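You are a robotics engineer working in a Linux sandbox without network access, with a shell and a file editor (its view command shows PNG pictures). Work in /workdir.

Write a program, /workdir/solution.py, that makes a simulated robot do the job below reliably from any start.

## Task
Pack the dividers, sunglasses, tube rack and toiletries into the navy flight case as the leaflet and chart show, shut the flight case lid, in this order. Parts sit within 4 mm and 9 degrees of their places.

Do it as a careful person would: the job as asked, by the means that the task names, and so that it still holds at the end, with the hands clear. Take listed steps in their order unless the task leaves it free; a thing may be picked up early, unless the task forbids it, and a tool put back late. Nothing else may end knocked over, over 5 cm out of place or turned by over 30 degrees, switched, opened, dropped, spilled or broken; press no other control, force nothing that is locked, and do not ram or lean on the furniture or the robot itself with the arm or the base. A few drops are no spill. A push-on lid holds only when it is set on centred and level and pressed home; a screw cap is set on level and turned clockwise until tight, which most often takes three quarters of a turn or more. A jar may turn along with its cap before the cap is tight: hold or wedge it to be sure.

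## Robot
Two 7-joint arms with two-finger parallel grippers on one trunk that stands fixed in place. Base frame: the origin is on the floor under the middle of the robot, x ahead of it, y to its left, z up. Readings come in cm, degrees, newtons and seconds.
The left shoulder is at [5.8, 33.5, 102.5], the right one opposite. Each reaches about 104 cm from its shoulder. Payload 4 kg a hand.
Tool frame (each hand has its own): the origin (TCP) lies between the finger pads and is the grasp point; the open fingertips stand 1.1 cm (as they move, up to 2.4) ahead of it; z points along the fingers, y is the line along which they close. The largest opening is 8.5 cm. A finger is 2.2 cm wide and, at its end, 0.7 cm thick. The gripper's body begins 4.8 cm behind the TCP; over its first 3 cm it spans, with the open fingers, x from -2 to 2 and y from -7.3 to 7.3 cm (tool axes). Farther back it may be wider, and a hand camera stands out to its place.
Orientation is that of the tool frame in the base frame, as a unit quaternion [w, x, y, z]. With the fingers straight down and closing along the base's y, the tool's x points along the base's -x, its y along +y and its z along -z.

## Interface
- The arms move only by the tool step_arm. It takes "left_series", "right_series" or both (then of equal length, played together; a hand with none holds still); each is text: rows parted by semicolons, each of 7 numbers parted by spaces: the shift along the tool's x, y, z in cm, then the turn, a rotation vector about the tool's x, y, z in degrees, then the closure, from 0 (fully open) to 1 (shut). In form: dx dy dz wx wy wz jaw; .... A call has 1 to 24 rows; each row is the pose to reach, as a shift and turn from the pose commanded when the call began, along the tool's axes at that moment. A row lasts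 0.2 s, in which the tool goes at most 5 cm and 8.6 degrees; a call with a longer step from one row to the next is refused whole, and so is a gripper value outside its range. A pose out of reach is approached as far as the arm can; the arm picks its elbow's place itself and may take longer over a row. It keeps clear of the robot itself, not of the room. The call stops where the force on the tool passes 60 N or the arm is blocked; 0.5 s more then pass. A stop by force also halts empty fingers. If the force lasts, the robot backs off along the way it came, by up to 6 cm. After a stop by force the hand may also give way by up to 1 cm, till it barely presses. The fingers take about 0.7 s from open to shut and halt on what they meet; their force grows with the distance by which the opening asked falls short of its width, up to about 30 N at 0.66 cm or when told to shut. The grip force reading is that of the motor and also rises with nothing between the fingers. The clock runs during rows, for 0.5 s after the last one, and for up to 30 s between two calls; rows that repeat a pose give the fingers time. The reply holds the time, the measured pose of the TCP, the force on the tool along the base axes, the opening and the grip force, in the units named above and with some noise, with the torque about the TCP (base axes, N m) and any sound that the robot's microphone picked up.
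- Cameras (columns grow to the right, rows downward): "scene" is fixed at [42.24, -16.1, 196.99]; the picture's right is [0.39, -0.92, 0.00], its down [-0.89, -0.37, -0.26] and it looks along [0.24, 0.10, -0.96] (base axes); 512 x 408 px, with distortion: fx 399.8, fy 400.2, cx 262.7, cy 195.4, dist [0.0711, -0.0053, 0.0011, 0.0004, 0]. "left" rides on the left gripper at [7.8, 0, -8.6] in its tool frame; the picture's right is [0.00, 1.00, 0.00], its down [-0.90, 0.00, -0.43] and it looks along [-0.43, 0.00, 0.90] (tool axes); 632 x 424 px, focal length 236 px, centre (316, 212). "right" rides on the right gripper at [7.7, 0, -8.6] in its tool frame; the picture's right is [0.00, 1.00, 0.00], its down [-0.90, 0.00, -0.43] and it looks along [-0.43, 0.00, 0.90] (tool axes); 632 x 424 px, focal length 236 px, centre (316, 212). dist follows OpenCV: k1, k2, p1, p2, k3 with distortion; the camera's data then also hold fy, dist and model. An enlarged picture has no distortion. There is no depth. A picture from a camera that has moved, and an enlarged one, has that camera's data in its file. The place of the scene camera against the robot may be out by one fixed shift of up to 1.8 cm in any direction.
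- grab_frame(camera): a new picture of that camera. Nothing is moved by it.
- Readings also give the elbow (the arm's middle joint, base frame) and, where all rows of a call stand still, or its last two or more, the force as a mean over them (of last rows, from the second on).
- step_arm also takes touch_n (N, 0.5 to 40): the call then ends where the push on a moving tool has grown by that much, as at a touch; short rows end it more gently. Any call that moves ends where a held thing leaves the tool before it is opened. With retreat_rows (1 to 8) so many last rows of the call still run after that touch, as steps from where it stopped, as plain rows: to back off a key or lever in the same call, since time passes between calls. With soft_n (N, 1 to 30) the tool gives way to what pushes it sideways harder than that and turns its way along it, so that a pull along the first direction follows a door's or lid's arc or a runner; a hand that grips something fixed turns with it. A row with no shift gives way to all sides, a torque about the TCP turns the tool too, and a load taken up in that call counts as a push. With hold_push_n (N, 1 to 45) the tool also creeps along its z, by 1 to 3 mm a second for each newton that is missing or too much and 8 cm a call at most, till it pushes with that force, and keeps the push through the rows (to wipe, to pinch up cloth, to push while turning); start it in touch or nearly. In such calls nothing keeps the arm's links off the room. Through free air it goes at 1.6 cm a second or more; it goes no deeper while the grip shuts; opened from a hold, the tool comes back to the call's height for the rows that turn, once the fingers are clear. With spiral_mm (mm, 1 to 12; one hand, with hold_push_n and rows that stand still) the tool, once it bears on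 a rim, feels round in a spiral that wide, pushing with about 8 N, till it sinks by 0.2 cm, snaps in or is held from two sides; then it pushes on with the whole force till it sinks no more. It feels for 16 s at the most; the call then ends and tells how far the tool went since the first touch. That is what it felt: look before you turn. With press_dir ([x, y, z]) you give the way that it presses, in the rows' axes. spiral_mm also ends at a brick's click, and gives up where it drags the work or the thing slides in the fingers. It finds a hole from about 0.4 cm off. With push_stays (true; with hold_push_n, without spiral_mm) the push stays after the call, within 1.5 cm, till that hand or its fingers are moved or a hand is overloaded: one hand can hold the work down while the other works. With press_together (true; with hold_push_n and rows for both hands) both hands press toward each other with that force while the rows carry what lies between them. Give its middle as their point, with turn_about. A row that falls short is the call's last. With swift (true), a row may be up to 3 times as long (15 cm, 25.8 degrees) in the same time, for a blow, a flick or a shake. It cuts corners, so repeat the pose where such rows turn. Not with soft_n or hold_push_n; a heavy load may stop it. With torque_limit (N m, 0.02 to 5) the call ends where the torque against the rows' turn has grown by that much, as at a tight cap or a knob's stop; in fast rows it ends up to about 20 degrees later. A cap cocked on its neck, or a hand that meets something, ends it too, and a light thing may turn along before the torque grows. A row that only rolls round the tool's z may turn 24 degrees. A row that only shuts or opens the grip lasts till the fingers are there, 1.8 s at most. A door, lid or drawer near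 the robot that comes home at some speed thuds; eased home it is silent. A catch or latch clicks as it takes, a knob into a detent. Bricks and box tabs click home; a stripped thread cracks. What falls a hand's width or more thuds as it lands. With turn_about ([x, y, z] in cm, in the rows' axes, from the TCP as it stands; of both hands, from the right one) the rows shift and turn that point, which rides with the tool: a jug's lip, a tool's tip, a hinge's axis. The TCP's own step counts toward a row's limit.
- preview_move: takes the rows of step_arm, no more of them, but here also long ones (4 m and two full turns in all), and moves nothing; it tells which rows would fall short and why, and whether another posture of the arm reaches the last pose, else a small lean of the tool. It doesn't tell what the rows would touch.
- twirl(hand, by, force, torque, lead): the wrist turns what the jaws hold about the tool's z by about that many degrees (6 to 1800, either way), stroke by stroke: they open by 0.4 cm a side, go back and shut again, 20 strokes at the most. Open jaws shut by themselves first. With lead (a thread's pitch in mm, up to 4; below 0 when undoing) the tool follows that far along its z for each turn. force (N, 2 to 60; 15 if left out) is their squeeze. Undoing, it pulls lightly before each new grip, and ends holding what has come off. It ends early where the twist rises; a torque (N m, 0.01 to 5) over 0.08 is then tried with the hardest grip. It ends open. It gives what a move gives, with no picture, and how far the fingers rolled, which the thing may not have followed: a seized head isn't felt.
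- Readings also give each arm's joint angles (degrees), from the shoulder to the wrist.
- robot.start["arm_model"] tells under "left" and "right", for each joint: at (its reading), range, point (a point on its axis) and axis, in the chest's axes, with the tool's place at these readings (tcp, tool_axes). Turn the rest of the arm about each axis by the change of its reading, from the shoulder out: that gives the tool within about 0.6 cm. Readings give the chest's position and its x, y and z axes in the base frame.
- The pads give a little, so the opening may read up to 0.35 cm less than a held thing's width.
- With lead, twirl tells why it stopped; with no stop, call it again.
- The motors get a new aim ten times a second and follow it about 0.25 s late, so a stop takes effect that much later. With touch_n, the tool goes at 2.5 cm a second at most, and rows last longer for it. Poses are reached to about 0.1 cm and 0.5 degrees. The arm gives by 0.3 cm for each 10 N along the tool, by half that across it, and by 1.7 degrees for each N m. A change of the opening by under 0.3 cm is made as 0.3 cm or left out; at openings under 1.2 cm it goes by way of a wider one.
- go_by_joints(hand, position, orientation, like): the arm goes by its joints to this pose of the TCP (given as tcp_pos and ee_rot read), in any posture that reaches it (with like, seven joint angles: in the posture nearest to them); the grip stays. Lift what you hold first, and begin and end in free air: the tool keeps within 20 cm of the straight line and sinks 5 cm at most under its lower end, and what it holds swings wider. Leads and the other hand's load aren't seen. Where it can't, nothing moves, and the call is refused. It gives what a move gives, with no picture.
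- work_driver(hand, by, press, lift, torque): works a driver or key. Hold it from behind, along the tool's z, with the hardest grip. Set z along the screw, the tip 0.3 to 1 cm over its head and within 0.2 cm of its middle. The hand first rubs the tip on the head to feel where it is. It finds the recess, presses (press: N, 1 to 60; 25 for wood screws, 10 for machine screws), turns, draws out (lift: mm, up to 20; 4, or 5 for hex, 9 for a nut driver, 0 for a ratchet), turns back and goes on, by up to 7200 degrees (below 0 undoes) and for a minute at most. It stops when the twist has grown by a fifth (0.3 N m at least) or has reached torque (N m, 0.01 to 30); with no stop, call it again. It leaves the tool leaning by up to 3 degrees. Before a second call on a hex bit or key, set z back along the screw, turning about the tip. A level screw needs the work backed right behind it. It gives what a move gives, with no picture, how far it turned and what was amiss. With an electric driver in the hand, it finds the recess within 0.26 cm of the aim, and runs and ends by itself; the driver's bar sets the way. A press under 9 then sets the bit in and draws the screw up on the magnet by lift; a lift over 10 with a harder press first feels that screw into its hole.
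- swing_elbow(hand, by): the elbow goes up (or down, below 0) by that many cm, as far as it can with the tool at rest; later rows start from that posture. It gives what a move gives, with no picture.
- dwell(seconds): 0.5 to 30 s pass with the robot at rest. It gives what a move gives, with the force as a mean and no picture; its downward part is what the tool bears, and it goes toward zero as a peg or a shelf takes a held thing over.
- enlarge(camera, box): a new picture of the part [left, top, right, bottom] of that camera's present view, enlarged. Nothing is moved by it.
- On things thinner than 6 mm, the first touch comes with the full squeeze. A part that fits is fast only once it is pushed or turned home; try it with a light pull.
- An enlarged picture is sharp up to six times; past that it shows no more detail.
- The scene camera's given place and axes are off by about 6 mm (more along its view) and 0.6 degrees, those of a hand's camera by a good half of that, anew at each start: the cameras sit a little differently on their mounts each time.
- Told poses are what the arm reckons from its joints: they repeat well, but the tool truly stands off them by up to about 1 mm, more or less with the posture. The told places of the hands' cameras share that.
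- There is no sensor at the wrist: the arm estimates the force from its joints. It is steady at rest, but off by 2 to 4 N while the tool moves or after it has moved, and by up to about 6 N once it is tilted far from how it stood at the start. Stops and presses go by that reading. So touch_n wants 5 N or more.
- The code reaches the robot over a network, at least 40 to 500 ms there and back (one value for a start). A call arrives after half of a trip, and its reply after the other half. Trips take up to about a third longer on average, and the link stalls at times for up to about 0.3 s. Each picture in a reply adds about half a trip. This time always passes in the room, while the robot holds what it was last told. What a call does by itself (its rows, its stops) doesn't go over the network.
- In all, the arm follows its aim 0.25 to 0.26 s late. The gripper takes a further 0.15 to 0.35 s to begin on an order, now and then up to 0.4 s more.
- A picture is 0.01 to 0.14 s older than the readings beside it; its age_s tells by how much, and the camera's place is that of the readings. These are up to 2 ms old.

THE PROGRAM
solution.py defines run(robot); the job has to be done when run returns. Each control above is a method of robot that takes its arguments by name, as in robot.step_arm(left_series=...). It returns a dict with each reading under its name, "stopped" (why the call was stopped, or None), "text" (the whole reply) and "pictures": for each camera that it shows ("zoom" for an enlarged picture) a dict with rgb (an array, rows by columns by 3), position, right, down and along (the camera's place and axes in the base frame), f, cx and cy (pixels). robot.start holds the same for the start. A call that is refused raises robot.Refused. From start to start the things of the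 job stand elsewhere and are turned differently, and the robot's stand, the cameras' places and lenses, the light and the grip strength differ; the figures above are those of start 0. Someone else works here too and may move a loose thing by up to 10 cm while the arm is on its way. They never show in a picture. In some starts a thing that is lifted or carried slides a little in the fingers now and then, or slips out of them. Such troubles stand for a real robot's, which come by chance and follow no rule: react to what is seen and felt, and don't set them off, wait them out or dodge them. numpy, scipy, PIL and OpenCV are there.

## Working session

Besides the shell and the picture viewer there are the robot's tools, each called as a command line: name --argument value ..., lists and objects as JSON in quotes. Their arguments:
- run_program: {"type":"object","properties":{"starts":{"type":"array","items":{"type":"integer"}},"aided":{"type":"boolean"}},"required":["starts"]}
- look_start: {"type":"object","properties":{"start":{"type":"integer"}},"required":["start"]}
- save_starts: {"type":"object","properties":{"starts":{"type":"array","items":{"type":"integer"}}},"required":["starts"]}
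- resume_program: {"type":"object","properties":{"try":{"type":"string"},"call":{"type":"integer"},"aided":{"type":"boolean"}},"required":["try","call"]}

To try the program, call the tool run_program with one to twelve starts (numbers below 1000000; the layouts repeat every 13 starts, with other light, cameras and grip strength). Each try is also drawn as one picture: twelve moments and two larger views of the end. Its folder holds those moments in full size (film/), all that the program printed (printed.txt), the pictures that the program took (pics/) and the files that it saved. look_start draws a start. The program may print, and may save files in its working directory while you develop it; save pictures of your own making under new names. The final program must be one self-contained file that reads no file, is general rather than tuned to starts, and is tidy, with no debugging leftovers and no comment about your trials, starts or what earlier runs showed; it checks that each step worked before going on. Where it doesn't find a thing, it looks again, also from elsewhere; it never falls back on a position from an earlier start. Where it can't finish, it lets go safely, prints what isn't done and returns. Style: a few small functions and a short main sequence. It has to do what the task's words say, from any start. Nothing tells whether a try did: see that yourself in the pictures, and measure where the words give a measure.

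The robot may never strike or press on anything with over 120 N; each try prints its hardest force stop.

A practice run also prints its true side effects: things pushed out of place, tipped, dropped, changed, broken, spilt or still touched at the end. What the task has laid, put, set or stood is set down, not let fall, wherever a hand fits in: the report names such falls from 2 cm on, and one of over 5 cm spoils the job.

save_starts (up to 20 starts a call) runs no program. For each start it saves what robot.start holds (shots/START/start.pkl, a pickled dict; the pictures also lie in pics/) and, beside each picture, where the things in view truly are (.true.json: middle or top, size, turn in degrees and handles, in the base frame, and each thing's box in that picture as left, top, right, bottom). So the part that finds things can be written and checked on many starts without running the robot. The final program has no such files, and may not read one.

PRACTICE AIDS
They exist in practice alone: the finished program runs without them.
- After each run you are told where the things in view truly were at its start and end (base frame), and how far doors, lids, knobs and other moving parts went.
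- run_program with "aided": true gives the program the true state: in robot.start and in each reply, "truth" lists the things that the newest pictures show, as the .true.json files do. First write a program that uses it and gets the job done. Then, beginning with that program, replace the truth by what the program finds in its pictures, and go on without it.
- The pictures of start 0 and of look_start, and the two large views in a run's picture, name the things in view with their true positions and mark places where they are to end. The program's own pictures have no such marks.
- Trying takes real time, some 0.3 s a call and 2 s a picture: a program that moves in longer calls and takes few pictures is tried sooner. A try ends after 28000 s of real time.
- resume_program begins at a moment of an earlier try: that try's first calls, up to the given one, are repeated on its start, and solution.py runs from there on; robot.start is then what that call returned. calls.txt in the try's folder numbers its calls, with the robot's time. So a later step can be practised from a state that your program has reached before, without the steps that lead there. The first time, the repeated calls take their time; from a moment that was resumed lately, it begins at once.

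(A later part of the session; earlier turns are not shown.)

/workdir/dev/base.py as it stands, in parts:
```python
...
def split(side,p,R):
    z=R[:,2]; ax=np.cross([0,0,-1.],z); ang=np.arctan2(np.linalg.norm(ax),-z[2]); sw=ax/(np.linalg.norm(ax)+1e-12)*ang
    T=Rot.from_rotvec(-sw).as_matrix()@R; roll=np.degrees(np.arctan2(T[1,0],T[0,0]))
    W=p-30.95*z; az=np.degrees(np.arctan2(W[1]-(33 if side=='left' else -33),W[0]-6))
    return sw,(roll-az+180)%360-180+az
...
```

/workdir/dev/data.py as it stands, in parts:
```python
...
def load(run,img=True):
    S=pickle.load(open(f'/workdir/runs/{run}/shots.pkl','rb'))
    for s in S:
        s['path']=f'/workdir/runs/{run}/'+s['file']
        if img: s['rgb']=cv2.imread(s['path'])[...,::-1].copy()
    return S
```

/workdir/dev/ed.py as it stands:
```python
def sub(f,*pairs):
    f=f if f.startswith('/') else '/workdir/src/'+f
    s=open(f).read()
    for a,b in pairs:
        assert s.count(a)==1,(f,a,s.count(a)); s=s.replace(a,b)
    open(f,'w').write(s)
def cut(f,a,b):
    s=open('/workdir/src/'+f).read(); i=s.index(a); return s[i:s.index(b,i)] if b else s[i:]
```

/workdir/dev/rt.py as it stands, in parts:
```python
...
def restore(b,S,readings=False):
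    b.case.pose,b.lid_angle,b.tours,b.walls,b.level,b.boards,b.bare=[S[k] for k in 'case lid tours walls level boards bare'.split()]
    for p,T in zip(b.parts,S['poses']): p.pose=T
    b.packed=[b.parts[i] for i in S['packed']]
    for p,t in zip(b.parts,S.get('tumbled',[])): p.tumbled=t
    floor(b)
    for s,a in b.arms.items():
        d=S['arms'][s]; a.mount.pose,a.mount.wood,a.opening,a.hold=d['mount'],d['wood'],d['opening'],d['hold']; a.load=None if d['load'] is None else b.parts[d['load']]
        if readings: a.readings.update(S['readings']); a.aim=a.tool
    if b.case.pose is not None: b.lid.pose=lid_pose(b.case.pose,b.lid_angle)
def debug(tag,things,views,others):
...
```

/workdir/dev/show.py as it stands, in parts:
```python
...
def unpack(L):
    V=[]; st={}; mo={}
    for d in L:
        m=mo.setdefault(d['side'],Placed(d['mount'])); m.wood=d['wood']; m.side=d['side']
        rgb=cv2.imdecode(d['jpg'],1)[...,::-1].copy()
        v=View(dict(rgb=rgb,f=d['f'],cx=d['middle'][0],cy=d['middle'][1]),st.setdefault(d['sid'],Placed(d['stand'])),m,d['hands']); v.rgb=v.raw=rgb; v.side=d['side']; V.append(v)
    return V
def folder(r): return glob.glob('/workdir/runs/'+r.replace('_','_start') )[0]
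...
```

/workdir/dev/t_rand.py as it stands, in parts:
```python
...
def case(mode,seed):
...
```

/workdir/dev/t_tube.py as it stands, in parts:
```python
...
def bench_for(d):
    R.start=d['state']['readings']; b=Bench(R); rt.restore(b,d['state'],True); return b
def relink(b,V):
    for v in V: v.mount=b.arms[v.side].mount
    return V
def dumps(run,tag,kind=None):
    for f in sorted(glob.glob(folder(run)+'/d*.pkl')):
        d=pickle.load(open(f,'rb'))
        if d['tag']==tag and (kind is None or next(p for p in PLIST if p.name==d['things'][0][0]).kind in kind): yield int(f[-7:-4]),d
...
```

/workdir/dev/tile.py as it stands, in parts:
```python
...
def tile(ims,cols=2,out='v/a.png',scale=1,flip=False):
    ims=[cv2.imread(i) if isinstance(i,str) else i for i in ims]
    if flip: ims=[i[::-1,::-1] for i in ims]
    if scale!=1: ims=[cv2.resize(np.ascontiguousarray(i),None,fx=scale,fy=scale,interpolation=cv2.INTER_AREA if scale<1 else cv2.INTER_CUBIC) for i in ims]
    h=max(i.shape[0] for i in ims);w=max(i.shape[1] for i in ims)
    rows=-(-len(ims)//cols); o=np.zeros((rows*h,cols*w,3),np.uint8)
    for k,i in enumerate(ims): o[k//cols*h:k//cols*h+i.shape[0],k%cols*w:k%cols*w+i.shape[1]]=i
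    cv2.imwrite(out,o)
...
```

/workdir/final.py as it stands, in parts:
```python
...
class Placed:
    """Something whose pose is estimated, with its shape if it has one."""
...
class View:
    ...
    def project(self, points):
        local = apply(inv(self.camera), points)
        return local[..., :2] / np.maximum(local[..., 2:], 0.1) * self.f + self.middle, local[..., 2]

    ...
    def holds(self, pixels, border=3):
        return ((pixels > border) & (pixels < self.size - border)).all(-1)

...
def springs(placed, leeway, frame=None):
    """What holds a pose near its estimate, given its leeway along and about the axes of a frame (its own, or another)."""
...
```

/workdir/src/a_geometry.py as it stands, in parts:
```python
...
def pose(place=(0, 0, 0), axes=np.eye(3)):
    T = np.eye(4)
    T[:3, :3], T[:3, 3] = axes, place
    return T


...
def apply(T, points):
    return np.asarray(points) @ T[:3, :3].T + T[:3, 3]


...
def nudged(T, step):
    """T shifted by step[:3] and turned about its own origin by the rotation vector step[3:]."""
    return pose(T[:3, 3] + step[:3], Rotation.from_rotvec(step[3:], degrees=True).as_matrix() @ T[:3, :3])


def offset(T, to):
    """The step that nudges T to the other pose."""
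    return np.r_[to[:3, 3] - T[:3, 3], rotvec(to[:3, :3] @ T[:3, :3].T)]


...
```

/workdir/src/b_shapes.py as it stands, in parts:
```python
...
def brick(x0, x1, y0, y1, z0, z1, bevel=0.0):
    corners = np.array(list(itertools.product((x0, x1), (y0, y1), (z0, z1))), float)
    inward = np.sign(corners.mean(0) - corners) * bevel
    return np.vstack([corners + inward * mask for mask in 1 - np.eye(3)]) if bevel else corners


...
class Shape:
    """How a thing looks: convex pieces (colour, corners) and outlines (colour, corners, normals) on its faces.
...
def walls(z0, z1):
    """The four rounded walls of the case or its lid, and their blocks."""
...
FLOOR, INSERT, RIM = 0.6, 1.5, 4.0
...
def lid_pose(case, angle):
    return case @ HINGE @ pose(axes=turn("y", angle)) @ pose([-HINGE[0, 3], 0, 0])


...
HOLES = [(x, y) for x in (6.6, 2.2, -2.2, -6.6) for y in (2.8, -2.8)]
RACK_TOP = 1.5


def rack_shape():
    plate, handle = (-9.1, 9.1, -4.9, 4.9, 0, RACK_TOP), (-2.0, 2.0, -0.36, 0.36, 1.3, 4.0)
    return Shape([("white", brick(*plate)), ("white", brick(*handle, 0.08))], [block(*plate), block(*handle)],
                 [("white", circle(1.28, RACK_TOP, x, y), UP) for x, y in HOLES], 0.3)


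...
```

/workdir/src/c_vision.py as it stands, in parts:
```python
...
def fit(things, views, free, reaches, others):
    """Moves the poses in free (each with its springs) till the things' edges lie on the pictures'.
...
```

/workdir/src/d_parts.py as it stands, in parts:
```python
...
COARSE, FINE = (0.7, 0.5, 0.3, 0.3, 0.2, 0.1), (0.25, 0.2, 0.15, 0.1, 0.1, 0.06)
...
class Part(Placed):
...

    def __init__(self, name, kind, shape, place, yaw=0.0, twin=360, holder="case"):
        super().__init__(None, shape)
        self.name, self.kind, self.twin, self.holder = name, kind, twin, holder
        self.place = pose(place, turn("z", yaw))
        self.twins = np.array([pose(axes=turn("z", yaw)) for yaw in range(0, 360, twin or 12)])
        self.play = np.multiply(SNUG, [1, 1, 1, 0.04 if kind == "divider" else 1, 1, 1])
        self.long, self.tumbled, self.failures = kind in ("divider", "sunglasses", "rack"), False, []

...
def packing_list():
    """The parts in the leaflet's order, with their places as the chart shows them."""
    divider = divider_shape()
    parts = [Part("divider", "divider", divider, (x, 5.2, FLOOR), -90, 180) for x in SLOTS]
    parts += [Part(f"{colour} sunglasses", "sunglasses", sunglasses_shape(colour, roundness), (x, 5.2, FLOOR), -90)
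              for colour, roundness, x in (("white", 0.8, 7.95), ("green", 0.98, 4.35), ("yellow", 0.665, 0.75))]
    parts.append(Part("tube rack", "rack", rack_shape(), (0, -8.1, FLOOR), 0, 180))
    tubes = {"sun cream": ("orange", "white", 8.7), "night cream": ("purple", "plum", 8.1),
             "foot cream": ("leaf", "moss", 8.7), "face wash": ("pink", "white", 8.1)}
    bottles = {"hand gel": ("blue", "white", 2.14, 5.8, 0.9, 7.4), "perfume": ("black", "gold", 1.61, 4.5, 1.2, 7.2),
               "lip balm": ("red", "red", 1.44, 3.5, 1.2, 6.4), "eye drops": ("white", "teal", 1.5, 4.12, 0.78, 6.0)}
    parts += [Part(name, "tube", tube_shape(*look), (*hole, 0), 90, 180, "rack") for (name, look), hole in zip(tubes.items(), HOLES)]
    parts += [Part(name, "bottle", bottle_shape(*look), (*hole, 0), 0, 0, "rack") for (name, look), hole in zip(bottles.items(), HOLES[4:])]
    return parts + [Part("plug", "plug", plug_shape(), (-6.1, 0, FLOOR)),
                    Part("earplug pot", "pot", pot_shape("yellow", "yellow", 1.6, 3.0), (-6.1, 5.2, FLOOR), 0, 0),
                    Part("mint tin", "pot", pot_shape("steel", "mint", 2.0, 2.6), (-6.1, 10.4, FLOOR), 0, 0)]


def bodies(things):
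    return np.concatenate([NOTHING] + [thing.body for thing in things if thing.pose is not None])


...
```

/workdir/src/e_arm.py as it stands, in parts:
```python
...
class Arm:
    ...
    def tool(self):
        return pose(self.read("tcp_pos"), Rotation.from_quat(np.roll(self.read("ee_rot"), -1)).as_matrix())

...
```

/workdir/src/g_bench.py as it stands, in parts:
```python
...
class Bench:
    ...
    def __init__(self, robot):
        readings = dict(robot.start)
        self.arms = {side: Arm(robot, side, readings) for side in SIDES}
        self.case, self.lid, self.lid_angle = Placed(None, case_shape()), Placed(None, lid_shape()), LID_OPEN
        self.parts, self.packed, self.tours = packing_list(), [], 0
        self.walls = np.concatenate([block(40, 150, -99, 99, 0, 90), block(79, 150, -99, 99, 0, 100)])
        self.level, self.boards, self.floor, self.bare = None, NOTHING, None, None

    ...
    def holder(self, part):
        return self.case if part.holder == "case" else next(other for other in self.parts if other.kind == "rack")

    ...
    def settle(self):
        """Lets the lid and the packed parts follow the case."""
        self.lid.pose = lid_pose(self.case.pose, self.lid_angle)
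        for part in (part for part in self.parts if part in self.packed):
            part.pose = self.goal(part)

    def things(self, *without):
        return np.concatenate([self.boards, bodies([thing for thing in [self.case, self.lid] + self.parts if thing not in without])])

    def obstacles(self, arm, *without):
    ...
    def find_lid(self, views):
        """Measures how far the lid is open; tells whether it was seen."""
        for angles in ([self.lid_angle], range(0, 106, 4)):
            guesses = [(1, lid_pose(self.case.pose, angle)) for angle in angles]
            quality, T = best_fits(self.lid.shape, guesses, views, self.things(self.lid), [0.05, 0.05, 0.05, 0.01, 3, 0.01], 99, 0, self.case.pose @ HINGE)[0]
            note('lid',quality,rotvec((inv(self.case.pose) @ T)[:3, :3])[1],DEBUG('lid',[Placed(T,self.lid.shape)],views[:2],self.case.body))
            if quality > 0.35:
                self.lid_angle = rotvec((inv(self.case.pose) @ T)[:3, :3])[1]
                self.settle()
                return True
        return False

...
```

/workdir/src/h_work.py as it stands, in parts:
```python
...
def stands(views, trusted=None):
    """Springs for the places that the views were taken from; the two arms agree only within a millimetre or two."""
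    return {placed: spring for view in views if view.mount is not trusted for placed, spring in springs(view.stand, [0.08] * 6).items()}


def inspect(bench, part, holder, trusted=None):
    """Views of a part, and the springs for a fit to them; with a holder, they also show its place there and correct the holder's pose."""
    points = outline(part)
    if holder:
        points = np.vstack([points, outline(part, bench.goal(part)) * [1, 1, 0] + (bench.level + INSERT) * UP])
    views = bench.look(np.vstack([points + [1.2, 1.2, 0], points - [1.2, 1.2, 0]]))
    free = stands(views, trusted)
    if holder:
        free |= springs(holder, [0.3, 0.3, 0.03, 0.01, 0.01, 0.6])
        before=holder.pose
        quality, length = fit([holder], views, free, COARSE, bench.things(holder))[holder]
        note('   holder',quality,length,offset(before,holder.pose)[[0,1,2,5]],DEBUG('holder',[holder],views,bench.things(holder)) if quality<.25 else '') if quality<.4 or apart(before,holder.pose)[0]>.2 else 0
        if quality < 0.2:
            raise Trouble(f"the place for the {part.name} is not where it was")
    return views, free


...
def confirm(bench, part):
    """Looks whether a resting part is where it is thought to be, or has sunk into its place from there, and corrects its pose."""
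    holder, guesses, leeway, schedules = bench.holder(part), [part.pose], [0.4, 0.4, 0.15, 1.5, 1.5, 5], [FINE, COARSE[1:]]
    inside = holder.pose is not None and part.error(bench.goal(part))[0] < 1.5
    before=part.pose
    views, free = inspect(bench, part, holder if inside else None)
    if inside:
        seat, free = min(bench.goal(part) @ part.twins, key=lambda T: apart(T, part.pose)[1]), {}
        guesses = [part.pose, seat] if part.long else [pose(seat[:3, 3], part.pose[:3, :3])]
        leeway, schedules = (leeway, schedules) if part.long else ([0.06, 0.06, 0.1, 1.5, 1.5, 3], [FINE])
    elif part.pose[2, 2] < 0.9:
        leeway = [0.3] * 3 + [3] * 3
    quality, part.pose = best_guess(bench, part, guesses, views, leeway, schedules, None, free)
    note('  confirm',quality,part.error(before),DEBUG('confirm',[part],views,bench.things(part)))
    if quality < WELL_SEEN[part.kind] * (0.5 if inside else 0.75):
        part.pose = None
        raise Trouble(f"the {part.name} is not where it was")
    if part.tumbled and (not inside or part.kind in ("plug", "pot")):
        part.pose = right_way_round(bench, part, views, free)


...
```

```bash
cd /workdir; for f in runs/02[01]*/log.txt; do awk -v r=${f:5:11} '/^[a-z].* (left|right) at /{n=$1" "$2} /holder/{print r,n,$0} /CAUGHT/{print r,n,"CAUGHT"}' $f; done | sed 's/  */ /g; s/_start/_/' | cut -c1-100 | grep -v "divider\|sunglasses\|mint" | tail -70
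```

```text
020_32 lip balm holder 0.54 17.89 [ 0.2 -0.01 -0.02 0.06] 
020_32 lip balm holder 0.45 13.01 [ 0.2 0.08 -0.01 0.01] 
020_32 eye drops holder 0.59 14.56 [ 0.29 0.09 -0. 0.04] 
020_32 eye drops holder 0.68 27.64 [-0.28 0.03 -0.01 -0.38] 
020_32 eye drops holder 0.3 14.9 [ 0.34 -0.03 -0.01 -0.1 ] 
020_32 eye drops holder 0.36 13.01 [-0.01 -0. 0.01 0.31] 
020_32 eye drops holder 0.48 20.98 [ 0.29 0.01 -0.01 0.03] 
020_33 earplug pot holder 0.48 74.75 [ 0.22 -0.05 0.01 0. ] 
020_34 foot cream CAUGHT
020_34 eye drops holder 0.58 18.36 [ 0.31 -0.01 -0. -0.16] 
020_35 night cream holder 0.78 94.11 [ 0.1 -0.21 0.02 -0.09] 
020_37 lip balm holder 0.68 27.67 [ 0.3 -0.02 -0.02 0.09] 
020_37 eye drops holder 0.51 13.55 [ 0.25 0.01 -0.01 -0.12] 
020_39 foot cream CAUGHT
020_40 hand gel holder 0.79 54.97 [ 0.11 -0.18 0. -0.06] 
020_40 lip balm holder 0.66 27.91 [ 0.28 -0.05 -0.01 -0.02] 
020_40 lip balm CAUGHT
021_41 tube rack CAUGHT
021_41 night cream CAUGHT
021_41 foot cream holder 0.78 100.94 [0.11 0.19 0.02 0.01] 
021_41 face wash holder 0.74 95.13 [0.13 0.16 0.04 0.05] 
021_41 eye drops holder 0.35 17.35 [ 0.33 -0.07 0. -0.16] 
021_41 eye drops CAUGHT
021_41 eye drops holder 0.62 33.15 [-0.35 0.06 0. 0.35] 
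021_43 sun cream holder 0.82 92.16 [ 0.2 -0.12 -0.02 0.14] 
021_43 night cream holder 0.68 59.08 [ 0.31 -0.12 0.06 0.05] 
021_46 earplug pot CAUGHT
021_49 hand gel holder 0.89 79.22 [ 0.09 -0.19 -0.02 0.03] 
021_49 lip balm holder 0.77 21.28 [ 0.12 -0.25 0.01 0.16] 
021_49 lip balm holder 0.72 14.8 [-0.23 0.41 -0.02 -0.25] 
021_49 lip balm CAUGHT
021_49 lip balm holder 0.75 22.01 [ 0.2 -0.42 0.01 0.2 ] 
021_49 lip balm holder 0.26 3.51 [-0.36 -0.29 -0. 0.03] 
021_49 lip balm CAUGHT
021_49 lip balm holder 0.82 25.64 [ 0.34 0.34 0. -0.57] 
021_49 eye drops holder 0.39 12.26 [ 0.5 0. -0.01 0.17] 
021_49 eye drops holder 0.82 28.96 [-0.51 0.07 0. -0.14] 
021_50 perfume right holder 0.82 42.25 [ 0.18 -0.18 -0.01 -0.01] 
021_51 face wash holder 0.73 72.33 [ 0.2 -0.04 -0.01 0.08] 
021_51 hand gel holder 0.87 59.48 [ 0.3 0.12 -0.02 0.26] 
021_51 perfume right holder 0.84 54.37 [ 0.23 0.1 -0. 0.21] 
021_51 lip balm holder 0.81 40.89 [ 0.2 0.1 -0.01 0.18] 
021_51 eye drops holder 0.72 35.76 [ 0.19 0.08 -0. 0.32] 
021_55 foot cream holder 0.84 97.06 [ 0.19 -0.13 0.02 -0. ] 
021_55 hand gel holder 0.9 70.97 [ 0.22 -0.16 0.01 -0.11] 
021_55 lip balm holder 0.81 39.08 [ 0.19 -0.1 0.02 0.04] 
021_55 lip balm holder 0.74 22.51 [-0.21 0.02 -0. 0.15] 
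```

```bash
cd /workdir; grep -A14 "^lip balm" runs/021_start49/log.txt | cut -c1-130 | head -24; cat dev/showc.py
```

```text
lip balm right at [94.19 -8.61 77.11] grip [1.07 0.   6.27] 2.4 0.0 t45 h45 r-135 cost 1.35 4.7
  confirm 0.77 [0.3 0.7] #93@977
  gripped 2.4 of 2.4 34.0 [-0.3 -0.3  0.7]
  measure [0.51] hold [ 0.14 -0.12 -0.18  0.75  1.82 -0.54] #94@986
lid to 100.0 left 38 1.42
  gripped 4.4 of 4.3 33.5 [ 2.3 -2.4 -1.3]
  lid end [-0.14 -0.06 -0.05 -0.21  0.21 -0.14] [-2.8  1.1  0.3]
lid 0.51 99.89 #95@1057
  put t46 h-46 r131 ease -0.0 gap 0.59 reach 59.72
   holder 0.77 21.28 [ 0.12 -0.25  0.01  0.16] 
  measure [0.61 0.77] hold [-0.    0.02  0.08 -0.13  0.81  0.61] #96@1069
   holder 0.72 14.8 [-0.23  0.41 -0.02 -0.25] 
  measure [0.31 0.74] hold [-0.03  0.01  0.05 -0.03 -0.04 -0.11] #97@1071
   stop stopped in row 6 (right hand): the force on the tool changed by as much as was asked; the commanded pose now l
   stop stopped in row 8 (right hand): the force on the tool changed by as much as was asked; the commanded pose now l
from show import *
ims=[]
for a in sys.argv[1:]:
    if '_' in a: run=a; continue
    raw=a.endswith('r'); T,V,O=dump(run,int(a.rstrip('r')))
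    for v in V:
        im=draw(T,v,O,crop=400); cv2.putText(im,'%s #%s'%(run,a),(4,16),0,.55,(255,255,255),2); ims.append(im)
tile(ims,4,'/workdir/v/a.png',1)
```

```bash
cd /workdir/dev; export OMP_NUM_THREADS=1 OPENBLAS_NUM_THREADS=1; grep -A6 "^eye drops" ../runs/020_start32/log.txt | grep -o "#[0-9]*" | head -4 | tr '\n' ' '; grep -B0 -A1 "holder" ../runs/020_start32/log.txt | tail -12 | cut -c1-110; python showc.py 021_49 96 97 020_32 $(grep -A1 "holder" ../runs/020_start32/log.txt | grep -o "#[0-9]*" | tail -4 | head -2 | tr -d '#')
```

```text
#123 #124 #125 #129   confirm 0.63 [0.1  2.17] #129@2521
--
   holder 0.3 14.9 [ 0.34 -0.03 -0.01 -0.1 ] 
  measure [0.56 0.62] hold [ 0.02  0.02 -0.02 -0.11 -0.03  0.06] #132@2553
--
   holder 0.36 13.01 [-0.01 -0.    0.01  0.31] 
  measure [0.53 0.61] hold [-0.02 -0.01  0.02  0.07  0.18  0.05] #133@2558
   holder 0.48 20.98 [ 0.29  0.01 -0.01  0.03] 
  confirm 0.42 [0.19 0.76] #134@2563
--
   holder 0.39 107.34 [ 0.    0.03 -0.01  0.11] 
  measure [0.23 0.4 ] hold [-0.03 -0.   -0.    0.09 -0.56 -0.03] #151@2725
```

View /workdir/v/a.png

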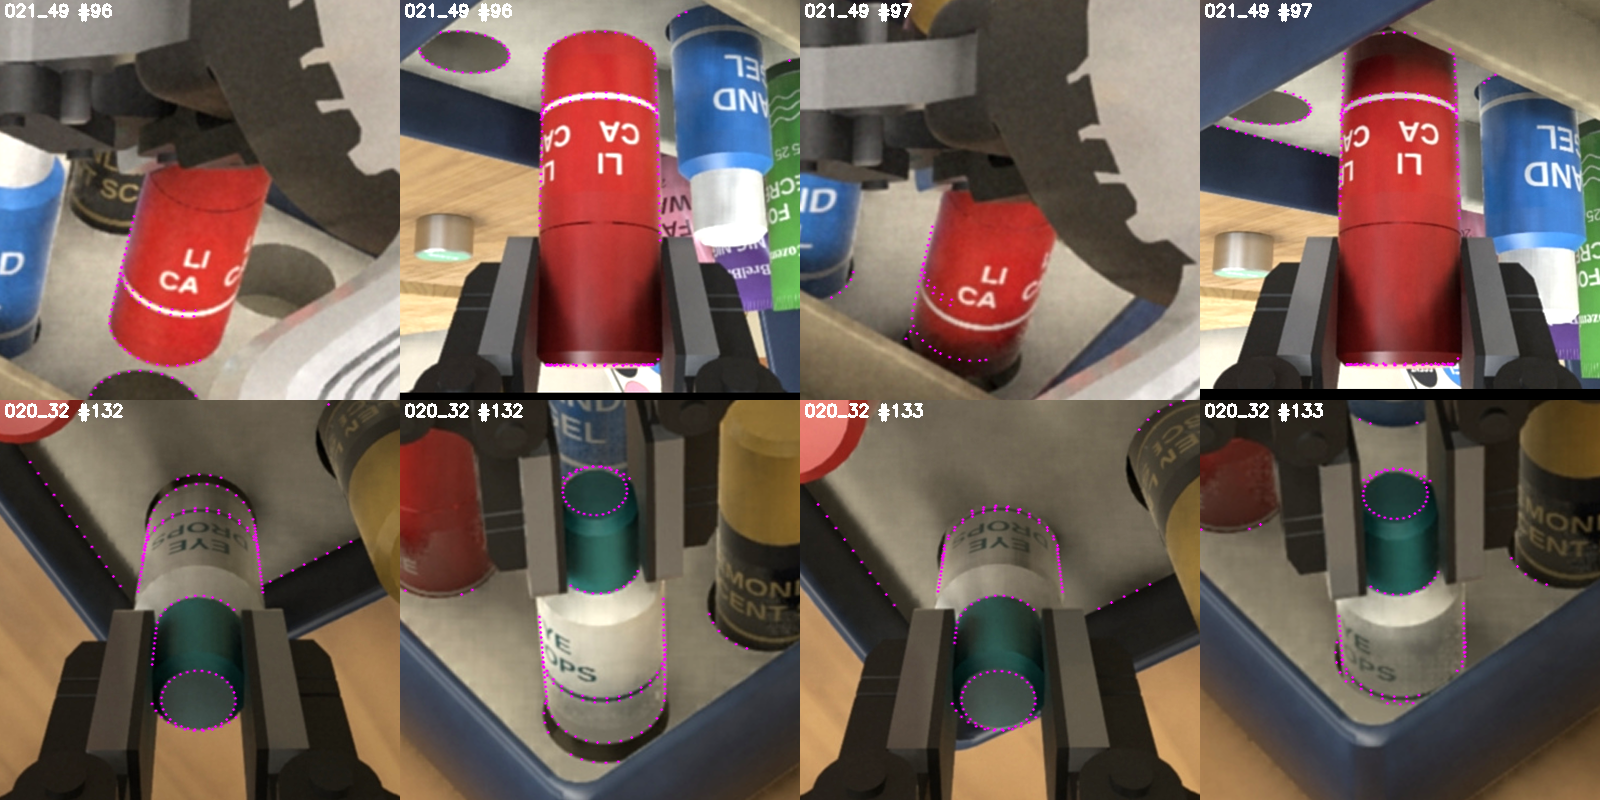

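```bash
cd /workdir/dev; export OMP_NUM_THREADS=1 OPENBLAS_NUM_THREADS=1; cat > e1.py <<'E'
from ed import *
sub('b_shapes.py',('RACK_TOP = 1.5\n','RACK_PLACE, RACK_TOP = (0, -8.1, FLOOR), 1.5\n'),
('''def rack_shape():
''','''def rack_shape(packed=False):
    """Once it is packed, the plate's own edges are lost in the shadow of the walls."""
'''),('Shape([("white", brick(*plate))','Shape([(None if packed else "white", brick(*plate))'))
sub('d_parts.py',('rack_shape(), (0, -8.1, FLOOR), 0, 180','rack_shape(), RACK_PLACE, 0, 180'),
('yaw=0.0, twin=360, holder="case"):','yaw=0.0, twin=360):'),('self.name, self.kind, self.twin, self.holder = name, kind, twin, holder','self.name, self.kind, self.twin = name, kind, twin'),
('90, 180, "rack")','90, 180)'),('0, 0, "rack")','0, 0)'))
sub('g_bench.py',('''        self.parts, self.packed, self.tours = packing_list(), [], 0
''','''        self.holes, self.parts, self.packed, self.tours = Placed(None, rack_shape(True)), packing_list(), [], 0
'''),
('''self.case if part.holder == "case" else next(other for other in self.parts if other.kind == "rack")''','''self.holes if part.kind in ("tube", "bottle") else self.case'''),
('''        """Lets the lid and the packed parts follow the case."""
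        self.lid.pose = lid_pose(self.case.pose, self.lid_angle)
''','''        """Lets the lid, the rack's holes and the packed parts follow the case."""
        self.lid.pose, self.holes.pose = lid_pose(self.case.pose, self.lid_angle), self.case.pose @ pose(RACK_PLACE)
'''))
sub('h_work.py',('inside = holder.pose is not None and part.error','inside = part.error'),('        if quality < 0.2:\n','        if quality < 0.2 and length > 12:\n'))
sub('/workdir/dev/rt.py',('b.lid.pose=lid_pose(b.case.pose,b.lid_angle)','b.lid.pose=lid_pose(b.case.pose,b.lid_angle); b.holes.pose=b.case.pose@pose(RACK_PLACE)'))
E
python e1.py; cat > t_x.py <<'E'
from t_tube import *
import h_work
h_work.note=lambda *a:0
for run in sys.argv[1:]:
    rows=[]; last=None; line=''
    for n,d in dumps(run,'measure',['tube','bottle']):
        if len(d['things'])<2: continue
        b=bench_for(d); V=relink(b,unpack(d['views'])); arm=next(a for a in b.arms.values() if a.load); part=arm.load
        nominal=b.holes.pose; old=offset(nominal,b.parts[6].pose); b.parts[6].pose=nominal
        if last and last[0]==part.name: b.holes.pose=last[1]
        else: line+='\n %-9s'%part.name[:9]
        part.pose=arm.tool@arm.hold
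        free=stands(V,arm.mount)|springs(b.holes,[0.3, 0.3, 0.03, 0.01, 0.01, 0.6]); q,L=fit([b.holes],V,free,COARSE,b.things())[b.holes]
        new=apply(b.holes.pose,part.place[:3,3])-apply(nominal,part.place[:3,3]); o=apply(nudged(nominal,old),part.place[:3,3])-apply(nominal,part.place[:3,3])
        last=part.name,b.holes.pose
        if line.split('\n')[-1].count('|')<3: line+=' | %.2f %2.0f %+.2f %+.2f (%+.2f %+.2f)'%(q,L,*new[:2],*o[:2])
    print(run,line)
E
timeout 560 python t_x.py 021_49 020_32 020_40
```

```text
021_49 
 sun cream | 0.83 72 +0.16 -0.03 (+0.16 -0.02) | 0.81 59 +0.18 -0.04 (+0.17 -0.03) | 0.83 57 +0.17 -0.02 (+0.16 -0.01)
 night cre | 0.80 58 +0.15 +0.07 (+0.16 +0.05) | 0.75 41 +0.18 -0.00 (+0.18 +0.00) | 0.78 41 +0.18 -0.03 (+0.18 -0.01)
 foot crea | 0.91 66 +0.11 -0.09 (+0.09 -0.10) | 0.91 61 +0.07 -0.10 (+0.06 -0.11) | 0.90 53 +0.08 -0.11 (+0.07 -0.12)
 face wash | 0.86 54 +0.18 -0.02 (+0.18 -0.03) | 0.86 50 +0.10 +0.02 (+0.11 +0.01) | 0.88 45 +0.21 -0.08 (+0.21 -0.08)
 hand gel  | 0.91 53 +0.08 -0.18 (+0.09 -0.21) | 0.88 40 +0.09 -0.21 (+0.10 -0.25) | 0.87 32 +0.09 -0.23 (+0.09 -0.25)
 perfume   | 0.84 32 +0.09 -0.17 (+0.10 -0.17) | 0.84 25 +0.07 -0.21 (+0.09 -0.19) | 0.83 25 +0.15 -0.21 (+0.17 -0.18)
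 lip balm  | 0.79 21 +0.13 -0.29 (+0.13 -0.28) | 0.68 10 -0.08 +0.10 (-0.08 +0.16) | 0.76 22 +0.11 -0.29 (+0.11 -0.30)
 eye drops | 0.75 27 -0.12 +0.01 (-0.12 +0.01) | 0.68 17 -0.13 +0.01 (-0.12 +0.00) | 0.64 15 -0.13 +0.00 (+0.39 +0.01)
020_32 
 sun cream | 0.82 75 -0.02 -0.06 (-0.03 -0.03) | 0.82 56 -0.01 -0.05 (-0.04 -0.01) | 0.82 55 +0.01 -0.06 (-0.01 -0.02)
 night cre | 0.81 68 +0.05 -0.07 (+0.03 -0.11) | 0.75 48 +0.06 -0.04 (+0.04 -0.08) | 0.83 44 +0.04 -0.06 (+0.03 -0.09)
 foot crea | 0.86 57 -0.03 -0.04 (-0.04 -0.05) | 0.84 51 -0.00 -0.03 (-0.01 -0.05) | 0.84 49 -0.02 -0.03 (-0.03 -0.05)
 face wash | 0.89 53 +0.06 +0.04 (+0.05 +0.05) | 0.84 53 +0.02 +0.12 (+0.02 +0.13) | 0.87 49 +0.05 +0.10 (+0.05 +0.11)
 hand gel  | 0.91 45 +0.04 +0.05 (+0.04 +0.04) | 0.89 31 +0.03 +0.07 (+0.04 +0.06) | 0.88 28 +0.05 +0.06 (+0.04 +0.05)
 perfume   | 0.86 37 +0.02 +0.04 (+0.01 +0.05) | 0.84 26 +0.03 +0.02 (+0.02 +0.03) | 0.88 28 +0.04 +0.04 (+0.02 +0.06)
 lip balm  | 0.85 19 +0.04 +0.06 (+0.03 +0.07) | 0.70 11 +0.06 +0.04 (+0.06 +0.04) | 0.59  7 +0.08 +0.05 (+0.26 +0.05)
 eye drops | 0.76 29 +0.00 +0.01 (+0.01 -0.01) | 0.59 10 -0.01 +0.11 (+0.31 +0.07) | 0.39  6 -0.05 +0.18 (+0.38 +0.10)
020_40 
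 sun cream | 0.83 60 +0.06 -0.01 (+0.07 -0.02) | 0.82 53 +0.00 +0.01 (+0.02 -0.00) | 0.83 61 +0.06 -0.01 (+0.08 -0.02)
 night cre | 0.78 60 -0.01 +0.13 (-0.01 +0.11) | 0.73 45 -0.01 +0.03 (-0.02 +0.05) | 0.76 46 +0.01 +0.02 (+0.01 +0.04)
 foot crea | 0.82 68 +0.04 +0.08 (+0.04 +0.08) | 0.80 56 +0.05 +0.05 (+0.03 +0.07) | 0.83 51 +0.03 +0.07 (+0.03 +0.08)
 face wash | 0.79 48 +0.04 +0.02 (+0.03 +0.01) | 0.78 47 +0.04 +0.01 (+0.04 +0.00) | 0.81 50 +0.04 -0.01 (+0.03 -0.02)
 hand gel  | 0.85 38 +0.11 -0.17 (+0.11 -0.18) | 0.80 33 +0.13 -0.19 (+0.13 -0.20) | 0.78 33 +0.09 -0.20 (+0.09 -0.21)
 perfume   | 0.86 41 +0.06 -0.03 (+0.05 -0.03) | 0.84 34 +0.10 -0.04 (+0.09 -0.03) | 0.82 34 +0.08 -0.03 (+0.08 -0.03)
 lip balm  | 0.78 27 +0.04 +0.01 (+0.04 +0.01) | 0.71 17 +0.05 -0.03 (+0.05 -0.03) | 0.71 13 -0.03 +0.07 (-0.03 +0.08)
 eye drops | 0.75 22 -0.06 +0.02 (-0.06 +0.03) | 0.62 18 -0.06 +0.02 (-0.04 +0.06) | 0.55  9 -0.04 -0.03 (-0.04 +0.01)
```

```bash
cd /workdir/dev; export OMP_NUM_THREADS=1 OPENBLAS_NUM_THREADS=1; sed -i 's/\[0.3, 0.3, 0.03, 0.01, 0.01, 0.6\]/[0.15, 0.15, 0.1, 0.01, 0.01, 0.4]/; s/%+.2f %+.2f (%+.2f %+.2f)/%+.2f %+.2f %+.2f/; s/\*new\[:2\],\*o\[:2\]/*new/' t_x.py; timeout 560 python t_x.py 021_49 020_32 021_51
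```

```text
021_49 
 sun cream | 0.83 72 +0.16 -0.01 -0.03 | 0.83 56 +0.17 -0.02 -0.05 | 0.83 56 +0.17 -0.02 -0.02
 night cre | 0.79 62 +0.17 +0.04 +0.05 | 0.76 40 +0.17 +0.02 +0.01 | 0.78 41 +0.18 -0.02 +0.01
 foot crea | 0.92 66 +0.09 -0.10 -0.05 | 0.88 63 +0.06 -0.11 -0.04 | 0.87 55 +0.06 -0.12 -0.07
 face wash | 0.86 54 +0.18 -0.02 -0.01 | 0.86 51 +0.10 +0.01 +0.02 | 0.88 45 +0.20 -0.05 -0.03
 hand gel  | 0.91 53 +0.09 -0.20 -0.03 | 0.89 40 +0.09 -0.25 -0.05 | 0.87 32 +0.10 -0.26 -0.05
 perfume   | 0.84 31 +0.09 -0.17 -0.03 | 0.86 23 +0.09 -0.20 -0.06 | 0.84 22 +0.17 -0.19 -0.08
 lip balm  | 0.78 22 +0.07 -0.21 +0.05 | 0.00  0 +0.07 -0.21 +0.05 | 0.77 23 +0.08 -0.25 +0.03
 eye drops | 0.77 26 -0.12 -0.01 -0.05 | 0.70 16 -0.13 -0.01 -0.05 | 0.65 14 -0.13 -0.01 -0.04
020_32 
 sun cream | 0.84 72 -0.03 -0.04 -0.04 | 0.80 58 -0.02 -0.03 -0.06 | 0.81 58 +0.00 -0.04 -0.04
 night cre | 0.83 64 +0.04 -0.09 -0.03 | 0.75 48 +0.05 -0.08 -0.05 | 0.82 43 +0.03 -0.09 -0.05
 foot crea | 0.87 56 -0.04 -0.05 -0.03 | 0.70 16 -0.02 -0.06 -0.11 | 0.84 50 -0.04 -0.05 -0.08
 face wash | 0.87 55 +0.05 +0.08 -0.07 | 0.85 53 +0.01 +0.14 -0.05 | 0.87 49 +0.04 +0.12 -0.06
 hand gel  | 0.91 45 +0.04 +0.03 -0.04 | 0.90 31 +0.04 +0.04 -0.06 | 0.88 27 +0.06 +0.02 -0.08
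 perfume   | 0.86 37 +0.01 +0.05 -0.03 | 0.87 24 +0.02 +0.04 -0.04 | 0.88 28 +0.03 +0.05 -0.04
 lip balm  | 0.85 19 +0.04 +0.06 -0.01 | 0.72 11 +0.06 +0.04 -0.02 | 0.62  7 +0.08 +0.06 -0.02
 eye drops | 0.78 24 +0.01 -0.02 -0.05 | 0.61  9 +0.00 +0.05 -0.07 | 0.38  6 -0.01 +0.09 -0.08
021_51 
 sun cream | 0.86 67 +0.04 +0.04 -0.07 | 0.74 26 +0.05 +0.04 -0.11 | 0.83 44 +0.05 +0.02 -0.10
 night cre | 0.89 78 +0.07 -0.02 -0.08 | 0.80 32 +0.11 -0.10 -0.12 | 0.83 36 +0.09 -0.09 -0.10
 foot crea | 0.90 68 +0.08 +0.00 -0.07 | 0.87 27 +0.08 -0.03 -0.12 | 0.90 51 +0.09 -0.03 -0.10
 face wash | 0.76 38 +0.20 -0.04 -0.01 | 0.76 31 +0.22 -0.07 -0.05 | 0.86 32 +0.26 -0.06 -0.08
 hand gel  | 0.91 42 +0.27 +0.11 -0.06 | 0.85 29 +0.30 +0.09 -0.08 | 0.73 16 +0.30 +0.11 -0.08
 perfume   | 0.87 31 +0.24 +0.09 -0.01 | 0.88 25 +0.25 +0.01 -0.06 | 0.88 24 +0.22 +0.09 -0.07
 lip balm  | 0.88 25 +0.20 +0.09 -0.02 | 0.84 20 +0.18 +0.09 -0.04 | 0.83 18 +0.17 +0.10 -0.04
 eye drops | 0.76 16 +0.20 +0.05 -0.00 | 0.65  8 +0.19 +0.03 -0.03 | 0.58  6 +0.31 +0.04 -0.03
```

```bash
cd /workdir/dev; export OMP_NUM_THREADS=1 OPENBLAS_NUM_THREADS=1; cat > e1.py <<'E'
from ed import *
sub('g_bench.py',('''        return np.concatenate([self.boards, bodies([thing for thing in [self.case, self.lid] + self.parts if thing not in without])])
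''','''        parts = [self.holes if part.kind == "rack" and part in self.packed else part for part in self.parts if part not in without]
        return np.concatenate([self.boards, bodies([thing for thing in [self.case, self.lid] + parts if thing not in without])])
'''))
sub('h_work.py',('springs(holder, [0.3, 0.3, 0.03, 0.01, 0.01, 0.6])','springs(holder, [0.2, 0.2, 0.1 if holder is bench.holes else 0.03, 0.01, 0.01, 0.5])'))
E
python e1.py; sed -i 's/\[0.15, 0.15, 0.1, 0.01, 0.01, 0.4\]/[0.2, 0.2, 0.1, 0.01, 0.01, 0.5]/; s/COARSE,b.things())/COARSE,b.things(b.holes))/' t_x.py; timeout 560 python t_x.py 021_49 021_51 021_41 | cut -c1-100
```

```text
021_49 
 sun cream | 0.82 77 +0.16 -0.01 -0.03 | 0.79 64 +0.17 -0.02 -0.05 | 0.81 61 +0.17 -0.02 -0.02
 night cre | 0.79 62 +0.17 +0.03 +0.05 | 0.75 43 +0.17 +0.02 +0.01 | 0.75 45 +0.18 -0.03 +0.01
 foot crea | 0.86 73 +0.09 -0.11 -0.05 | 0.85 65 +0.06 -0.11 -0.04 | 0.84 58 +0.06 -0.12 -0.06
 face wash | 0.83 60 +0.18 -0.02 -0.01 | 0.83 55 +0.10 +0.01 +0.02 | 0.85 50 +0.20 -0.06 -0.03
 hand gel  | 0.89 55 +0.09 -0.21 -0.04 | 0.89 40 +0.09 -0.26 -0.06 | 0.87 32 +0.10 -0.26 -0.05
 perfume   | 0.83 32 +0.10 -0.17 -0.03 | 0.82 27 +0.09 -0.19 -0.07 | 0.83 25 +0.17 -0.18 -0.09
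 lip balm  | 0.78 21 +0.09 -0.24 +0.04 | 0.68 10 +0.01 -0.06 -0.09 | 0.76 22 +0.10 -0.28 -0.00
 eye drops | 0.76 27 -0.12 -0.01 -0.05 | 0.68 17 -0.13 -0.01 -0.05 | 0.64 15 -0.13 -0.01 -0.04
021_51 
 sun cream | 0.83 73 +0.04 +0.04 -0.07 | 0.79 65 +0.06 +0.04 -0.11 | 0.84 59 +0.05 +0.02 -0.10
 night cre | 0.85 85 +0.07 -0.02 -0.08 | 0.78 62 +0.11 -0.10 -0.11 | 0.79 59 +0.09 -0.10 -0.09
 foot crea | 0.87 75 +0.08 +0.00 -0.07 | 0.86 66 +0.08 -0.03 -0.11 | 0.84 58 +0.09 -0.03 -0.09
 face wash | 0.73 43 +0.21 -0.04 -0.02 | 0.70 41 +0.22 -0.06 -0.05 | 0.75 45 +0.26 -0.06 -0.07
 hand gel  | 0.89 44 +0.28 +0.12 -0.05 | 0.83 30 +0.30 +0.09 -0.07 | 0.79 28 +0.30 +0.11 -0.09
 perfume   | 0.86 32 +0.25 +0.09 -0.02 | 0.84 27 +0.25 +0.03 -0.07 | 0.86 25 +0.22 +0.10 -0.08
 lip balm  | 0.88 25 +0.20 +0.09 -0.02 | 0.84 20 +0.18 +0.09 -0.04 | 0.83 18 +0.16 +0.10 -0.04
 eye drops | 0.72 17 +0.21 +0.05 -0.01 | 0.70 13 +0.18 +0.04 -0.03 | 0.64  8 +0.28 +0.11 -0.00
021_41 
 sun cream | 0.82 65 +0.15 -0.02 -0.03 | 0.81 57 +0.14 -0.04 -0.06 | 0.78 63 +0.20 -0.05 -0.04
 night cre | 0.73 34 +0.11 -0.02 -0.01 | 0.72 36 +0.11 -0.06 -0.02 | 0.75 48 +0.14 -0.08 -0.04
 foot crea | 0.80 72 +0.11 +0.20 +0.01 | 0.78 63 +0.08 +0.17 +0.00 | 0.78 61 +0.12 +0.16 -0.00
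 face wash | 0.76 60 +0.14 +0.16 +0.03 | 0.77 48 +0.16 +0.08 +0.05 | 0.81 44 +0.18 +0.06 +0.05
 hand gel  | 0.81 56 +0.14 +0.09 -0.06 | 0.78 45 +0.14 +0.06 -0.12 | 0.75 41 +0.12 +0.07 -0.11
 perfume   | 0.81 51 +0.10 -0.05 -0.02 | 0.79 35 +0.10 -0.12 +0.00 | 0.77 29 +0.10 -0.09 +0.00
 lip balm  | 0.80 33 +0.12 -0.08 -0.01 | 0.72 28 +0.11 -0.06 +0.00 | 0.72 24 +0.09 -0.03 -0.00
 eye drops | 0.73 22 +0.14 -0.08 -0.00 | 0.60 12 +0.11 -0.08 -0.01 | 0.76 25 +0.13 -0.08 -0.02
```

```bash
cd /workdir/dev; export OMP_NUM_THREADS=1 OPENBLAS_NUM_THREADS=1; cat > e1.py <<'E'
from ed import *
sub('g_bench.py',('for angles in ([self.lid_angle], range(0, 106, 4)):','for angles, wanted in (([self.lid_angle], 0.35), (range(0, 106, 4), 0.25)):'),('            if quality > 0.35:\n','            if quality > wanted:\n'))
E
python e1.py; grep -n "mint" -A3 ../runs/021_start41/log.txt | grep -v review | tail -40 | cut -c1-140; cat show.py; grep -l "" t_rep.py >/dev/null && head -30 t_rep.py
```

```text
515:missing ['mint tin']
516:Looking again: the mint tin is not to be seen.
517-refine 0.54 [73.08 14.98 73.81]
518-lid 0.6 99.43 #247@3127
--
537:missing ['mint tin']
538-lid to 54.0 left 38 1.42
539-  gripped 4.4 of 4.3 36.4 [-0.2 -0.8  1.7]
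540-  lid end [-0.04 -0.02  0.19 -0.15 -0.01 -0.15] [-0.5 -0.3  4.6]
--
542:Looking again: the mint tin is not to be seen.
543-refine 0.52 [73.08 15.   73.82]
544-lid 0.45 54.36 #250@3338
--
563:missing ['mint tin']
564:Looking again: the mint tin is not to be seen.
565-refine 0.52 [73.08 15.   73.89]
566-lid 0.4 53.99 #252@3496
--
585:missing ['mint tin']
586-lid to 100.0 left 38 1.42
587-  gripped 4.4 of 4.3 36.7 [-1.9 -3.2  3.1]
588-  lid end [-0.07 -0.04 -0.13  0.17  0.09 -0.09] [-2.5 -3.4 -7.9]
--
590:Looking again: the mint tin is not to be seen.
591-refine 0.52 [73.36 15.01 73.86]
592-lid 0.54 99.31 #255@3707
--
611:missing ['mint tin']
612:Looking again: the mint tin is not to be seen.
613-refine 0.52 [73.35 15.02 73.93]
614-lid 0.58 99.28 #257@3862
--
633:missing ['mint tin']
634-lid to 54.0 left 38 1.42
635-  gripped 4.4 of 4.3 36.7 [ 1.3 -3.5  1.8]
636-  lid end [-0.12 -0.03  0.21 -0.04 -0.01 -0.16] [ 1.  -4.7  6. ]
--
638:Looking again: the mint tin is not to be seen.
639:Not done: packing the mint tin, shutting the lid.
"""show.py RUN n n n ... : overlays of debug dumps"""
from off import *
import glob
PL={p.name:p.shape for p in packing_list()}; PL['case']=SH['case']; PL['lid']=SH['lid']
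def unpack(L):
    V=[]; st={}; mo={}
    for d in L:
        m=mo.setdefault(d['side'],Placed(d['mount'])); m.wood=d['wood']; m.side=d['side']
        rgb=cv2.imdecode(d['jpg'],1)[...,::-1].copy()
        v=View(dict(rgb=rgb,f=d['f'],cx=d['middle'][0],cy=d['middle'][1]),st.setdefault(d['sid'],Placed(d['stand'])),m,d['hands']); v.rgb=v.raw=rgb; v.side=d['side']; V.append(v)
    return V
def folder(r): return glob.glob('/workdir/runs/'+r.replace('_','_start') )[0]
def dump(run,n):
    d=pickle.load(open(folder(run)+'/d%03d.pkl'%n,'rb')); T=[]
    for name,p in d['things']: t=Placed(p,PL[name]); t.name=name; T.append(t)
    return T,unpack(d['views']),d['others']
if __name__=='__main__':
    ims=[]
    for a in sys.argv[1:]:
        if '_' in a: run=a; continue
        raw=a.endswith('r'); T,V,O=dump(run,int(a.rstrip('r')))
        for v in V:
            im=draw([] if raw else T,v,O); cv2.putText(im,'%s #%s'%(run,a),(4,16),0,.55,(255,255,255),2); ims.append(im)
    tile(ims,2 if len(ims)<5 else 3 if len(ims)%3==0 else 4,'/workdir/v/a.png',1 if len(ims)<5 or len(ims)%3==0 else .75)
"""t_rep.py run first:last ... : measure dump 'last' from the hold that 'first' gives; draws edges by how well they are met"""
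from t_tube import *
import h_work
def drawq(part,v,others,crop=400):
    im=draw([part],v,np.concatenate([others,block(-999,999,-999,999,-999,999)[:0]]),crop=crop)
    c,z=v.project(apply(part.pose,part.shape.centre)); h=max(8,int(part.shape.radius*1.2*v.f/z)); o=np.round(c-h); k=crop/2/h
    i,rim=showing(part,v,others)
    if len(i)>3:
        pts,nor,sure,pix=match_edges(part,v,i,rim,0.1); miss=(nor*(pts-v.camera[:3,3])).sum(1); good=sure*np.exp(-.5*(miss/1.5/np.hypot(.03,.7*pix))**2)
        for p,g in zip((v.project(pts)[0]-o)*k-.5,good): cv2.circle(im,(int(p[0]*16),int(p[1]*16)),20,(0,255,0) if g>.5 else (0,255,255) if g>.15 else (255,0,255),-1,cv2.LINE_AA,4)
    return im
def setup(run,n):
    d=pickle.load(open(folder(run)+'/d%03d.pkl'%n,'rb')); b=bench_for(d); V=relink(b,unpack(d['views'])); b.look=lambda p:V
    for v in V: v.stand.pose=b.arms[v.side].tool
    return d,b,V,next(a for a in b.arms.values() if a.load)
if __name__=='__main__':
  ims=[]
  for a in sys.argv[1:]:
    if '_' in a: run=a; continue
    hold=None
    for n in map(int,a.split(':')):
        d,b,V,arm=setup(run,n); part=arm.load
        if hold is not None: arm.hold=hold
        try: measure(b,arm,b.holder(part) if len(d['things'])>1 else None)
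        except Trouble as e: print(e)
        hold=arm.hold
    for v in V:
        im=drawq(part,v,b.things(part)); cv2.putText(im,'%s #%s'%(run,a),(4,16),0,.55,(255,255,255),2); ims.append(im)
  tile(ims,4,'/workdir/v/a.png',1)
```

```bash
cd /workdir/dev; export OMP_NUM_THREADS=1 OPENBLAS_NUM_THREADS=1; cat > t_near.py <<'E'
"""t_near.py run n x y z half : crops of a survey dump round a point"""
from t_tube import *
run,n=sys.argv[1],int(sys.argv[2]); c=np.array(sys.argv[3:6],float); half=float(sys.argv[6])
d=pickle.load(open(folder(run)+'/d%03d.pkl'%n,'rb')); V=unpack(d['views']); ims=[]
for k,v in enumerate(V):
    p,z=v.project(c)
    if z>2 and v.holds(p,10):
        h=half*v.f/z; M=np.float32([[150/h,0,150-p[0]*150/h],[0,150/h,150-p[1]*150/h]]); im=cv2.warpAffine(v.rgb,M,(300,300)); cv2.putText(im,'%d z%.0f'%(k,z),(4,16),0,.55,(255,255,255),2); ims.append((h,im))
tile([im for h,im in sorted(ims,key=lambda r:-r[0])[:10]],5,'/workdir/v/a.png',1); print(d['tag'],len(ims))
E
python t_near.py 021_41 254 67.4 18.5 79.1 6
```

```text
survey 12
```

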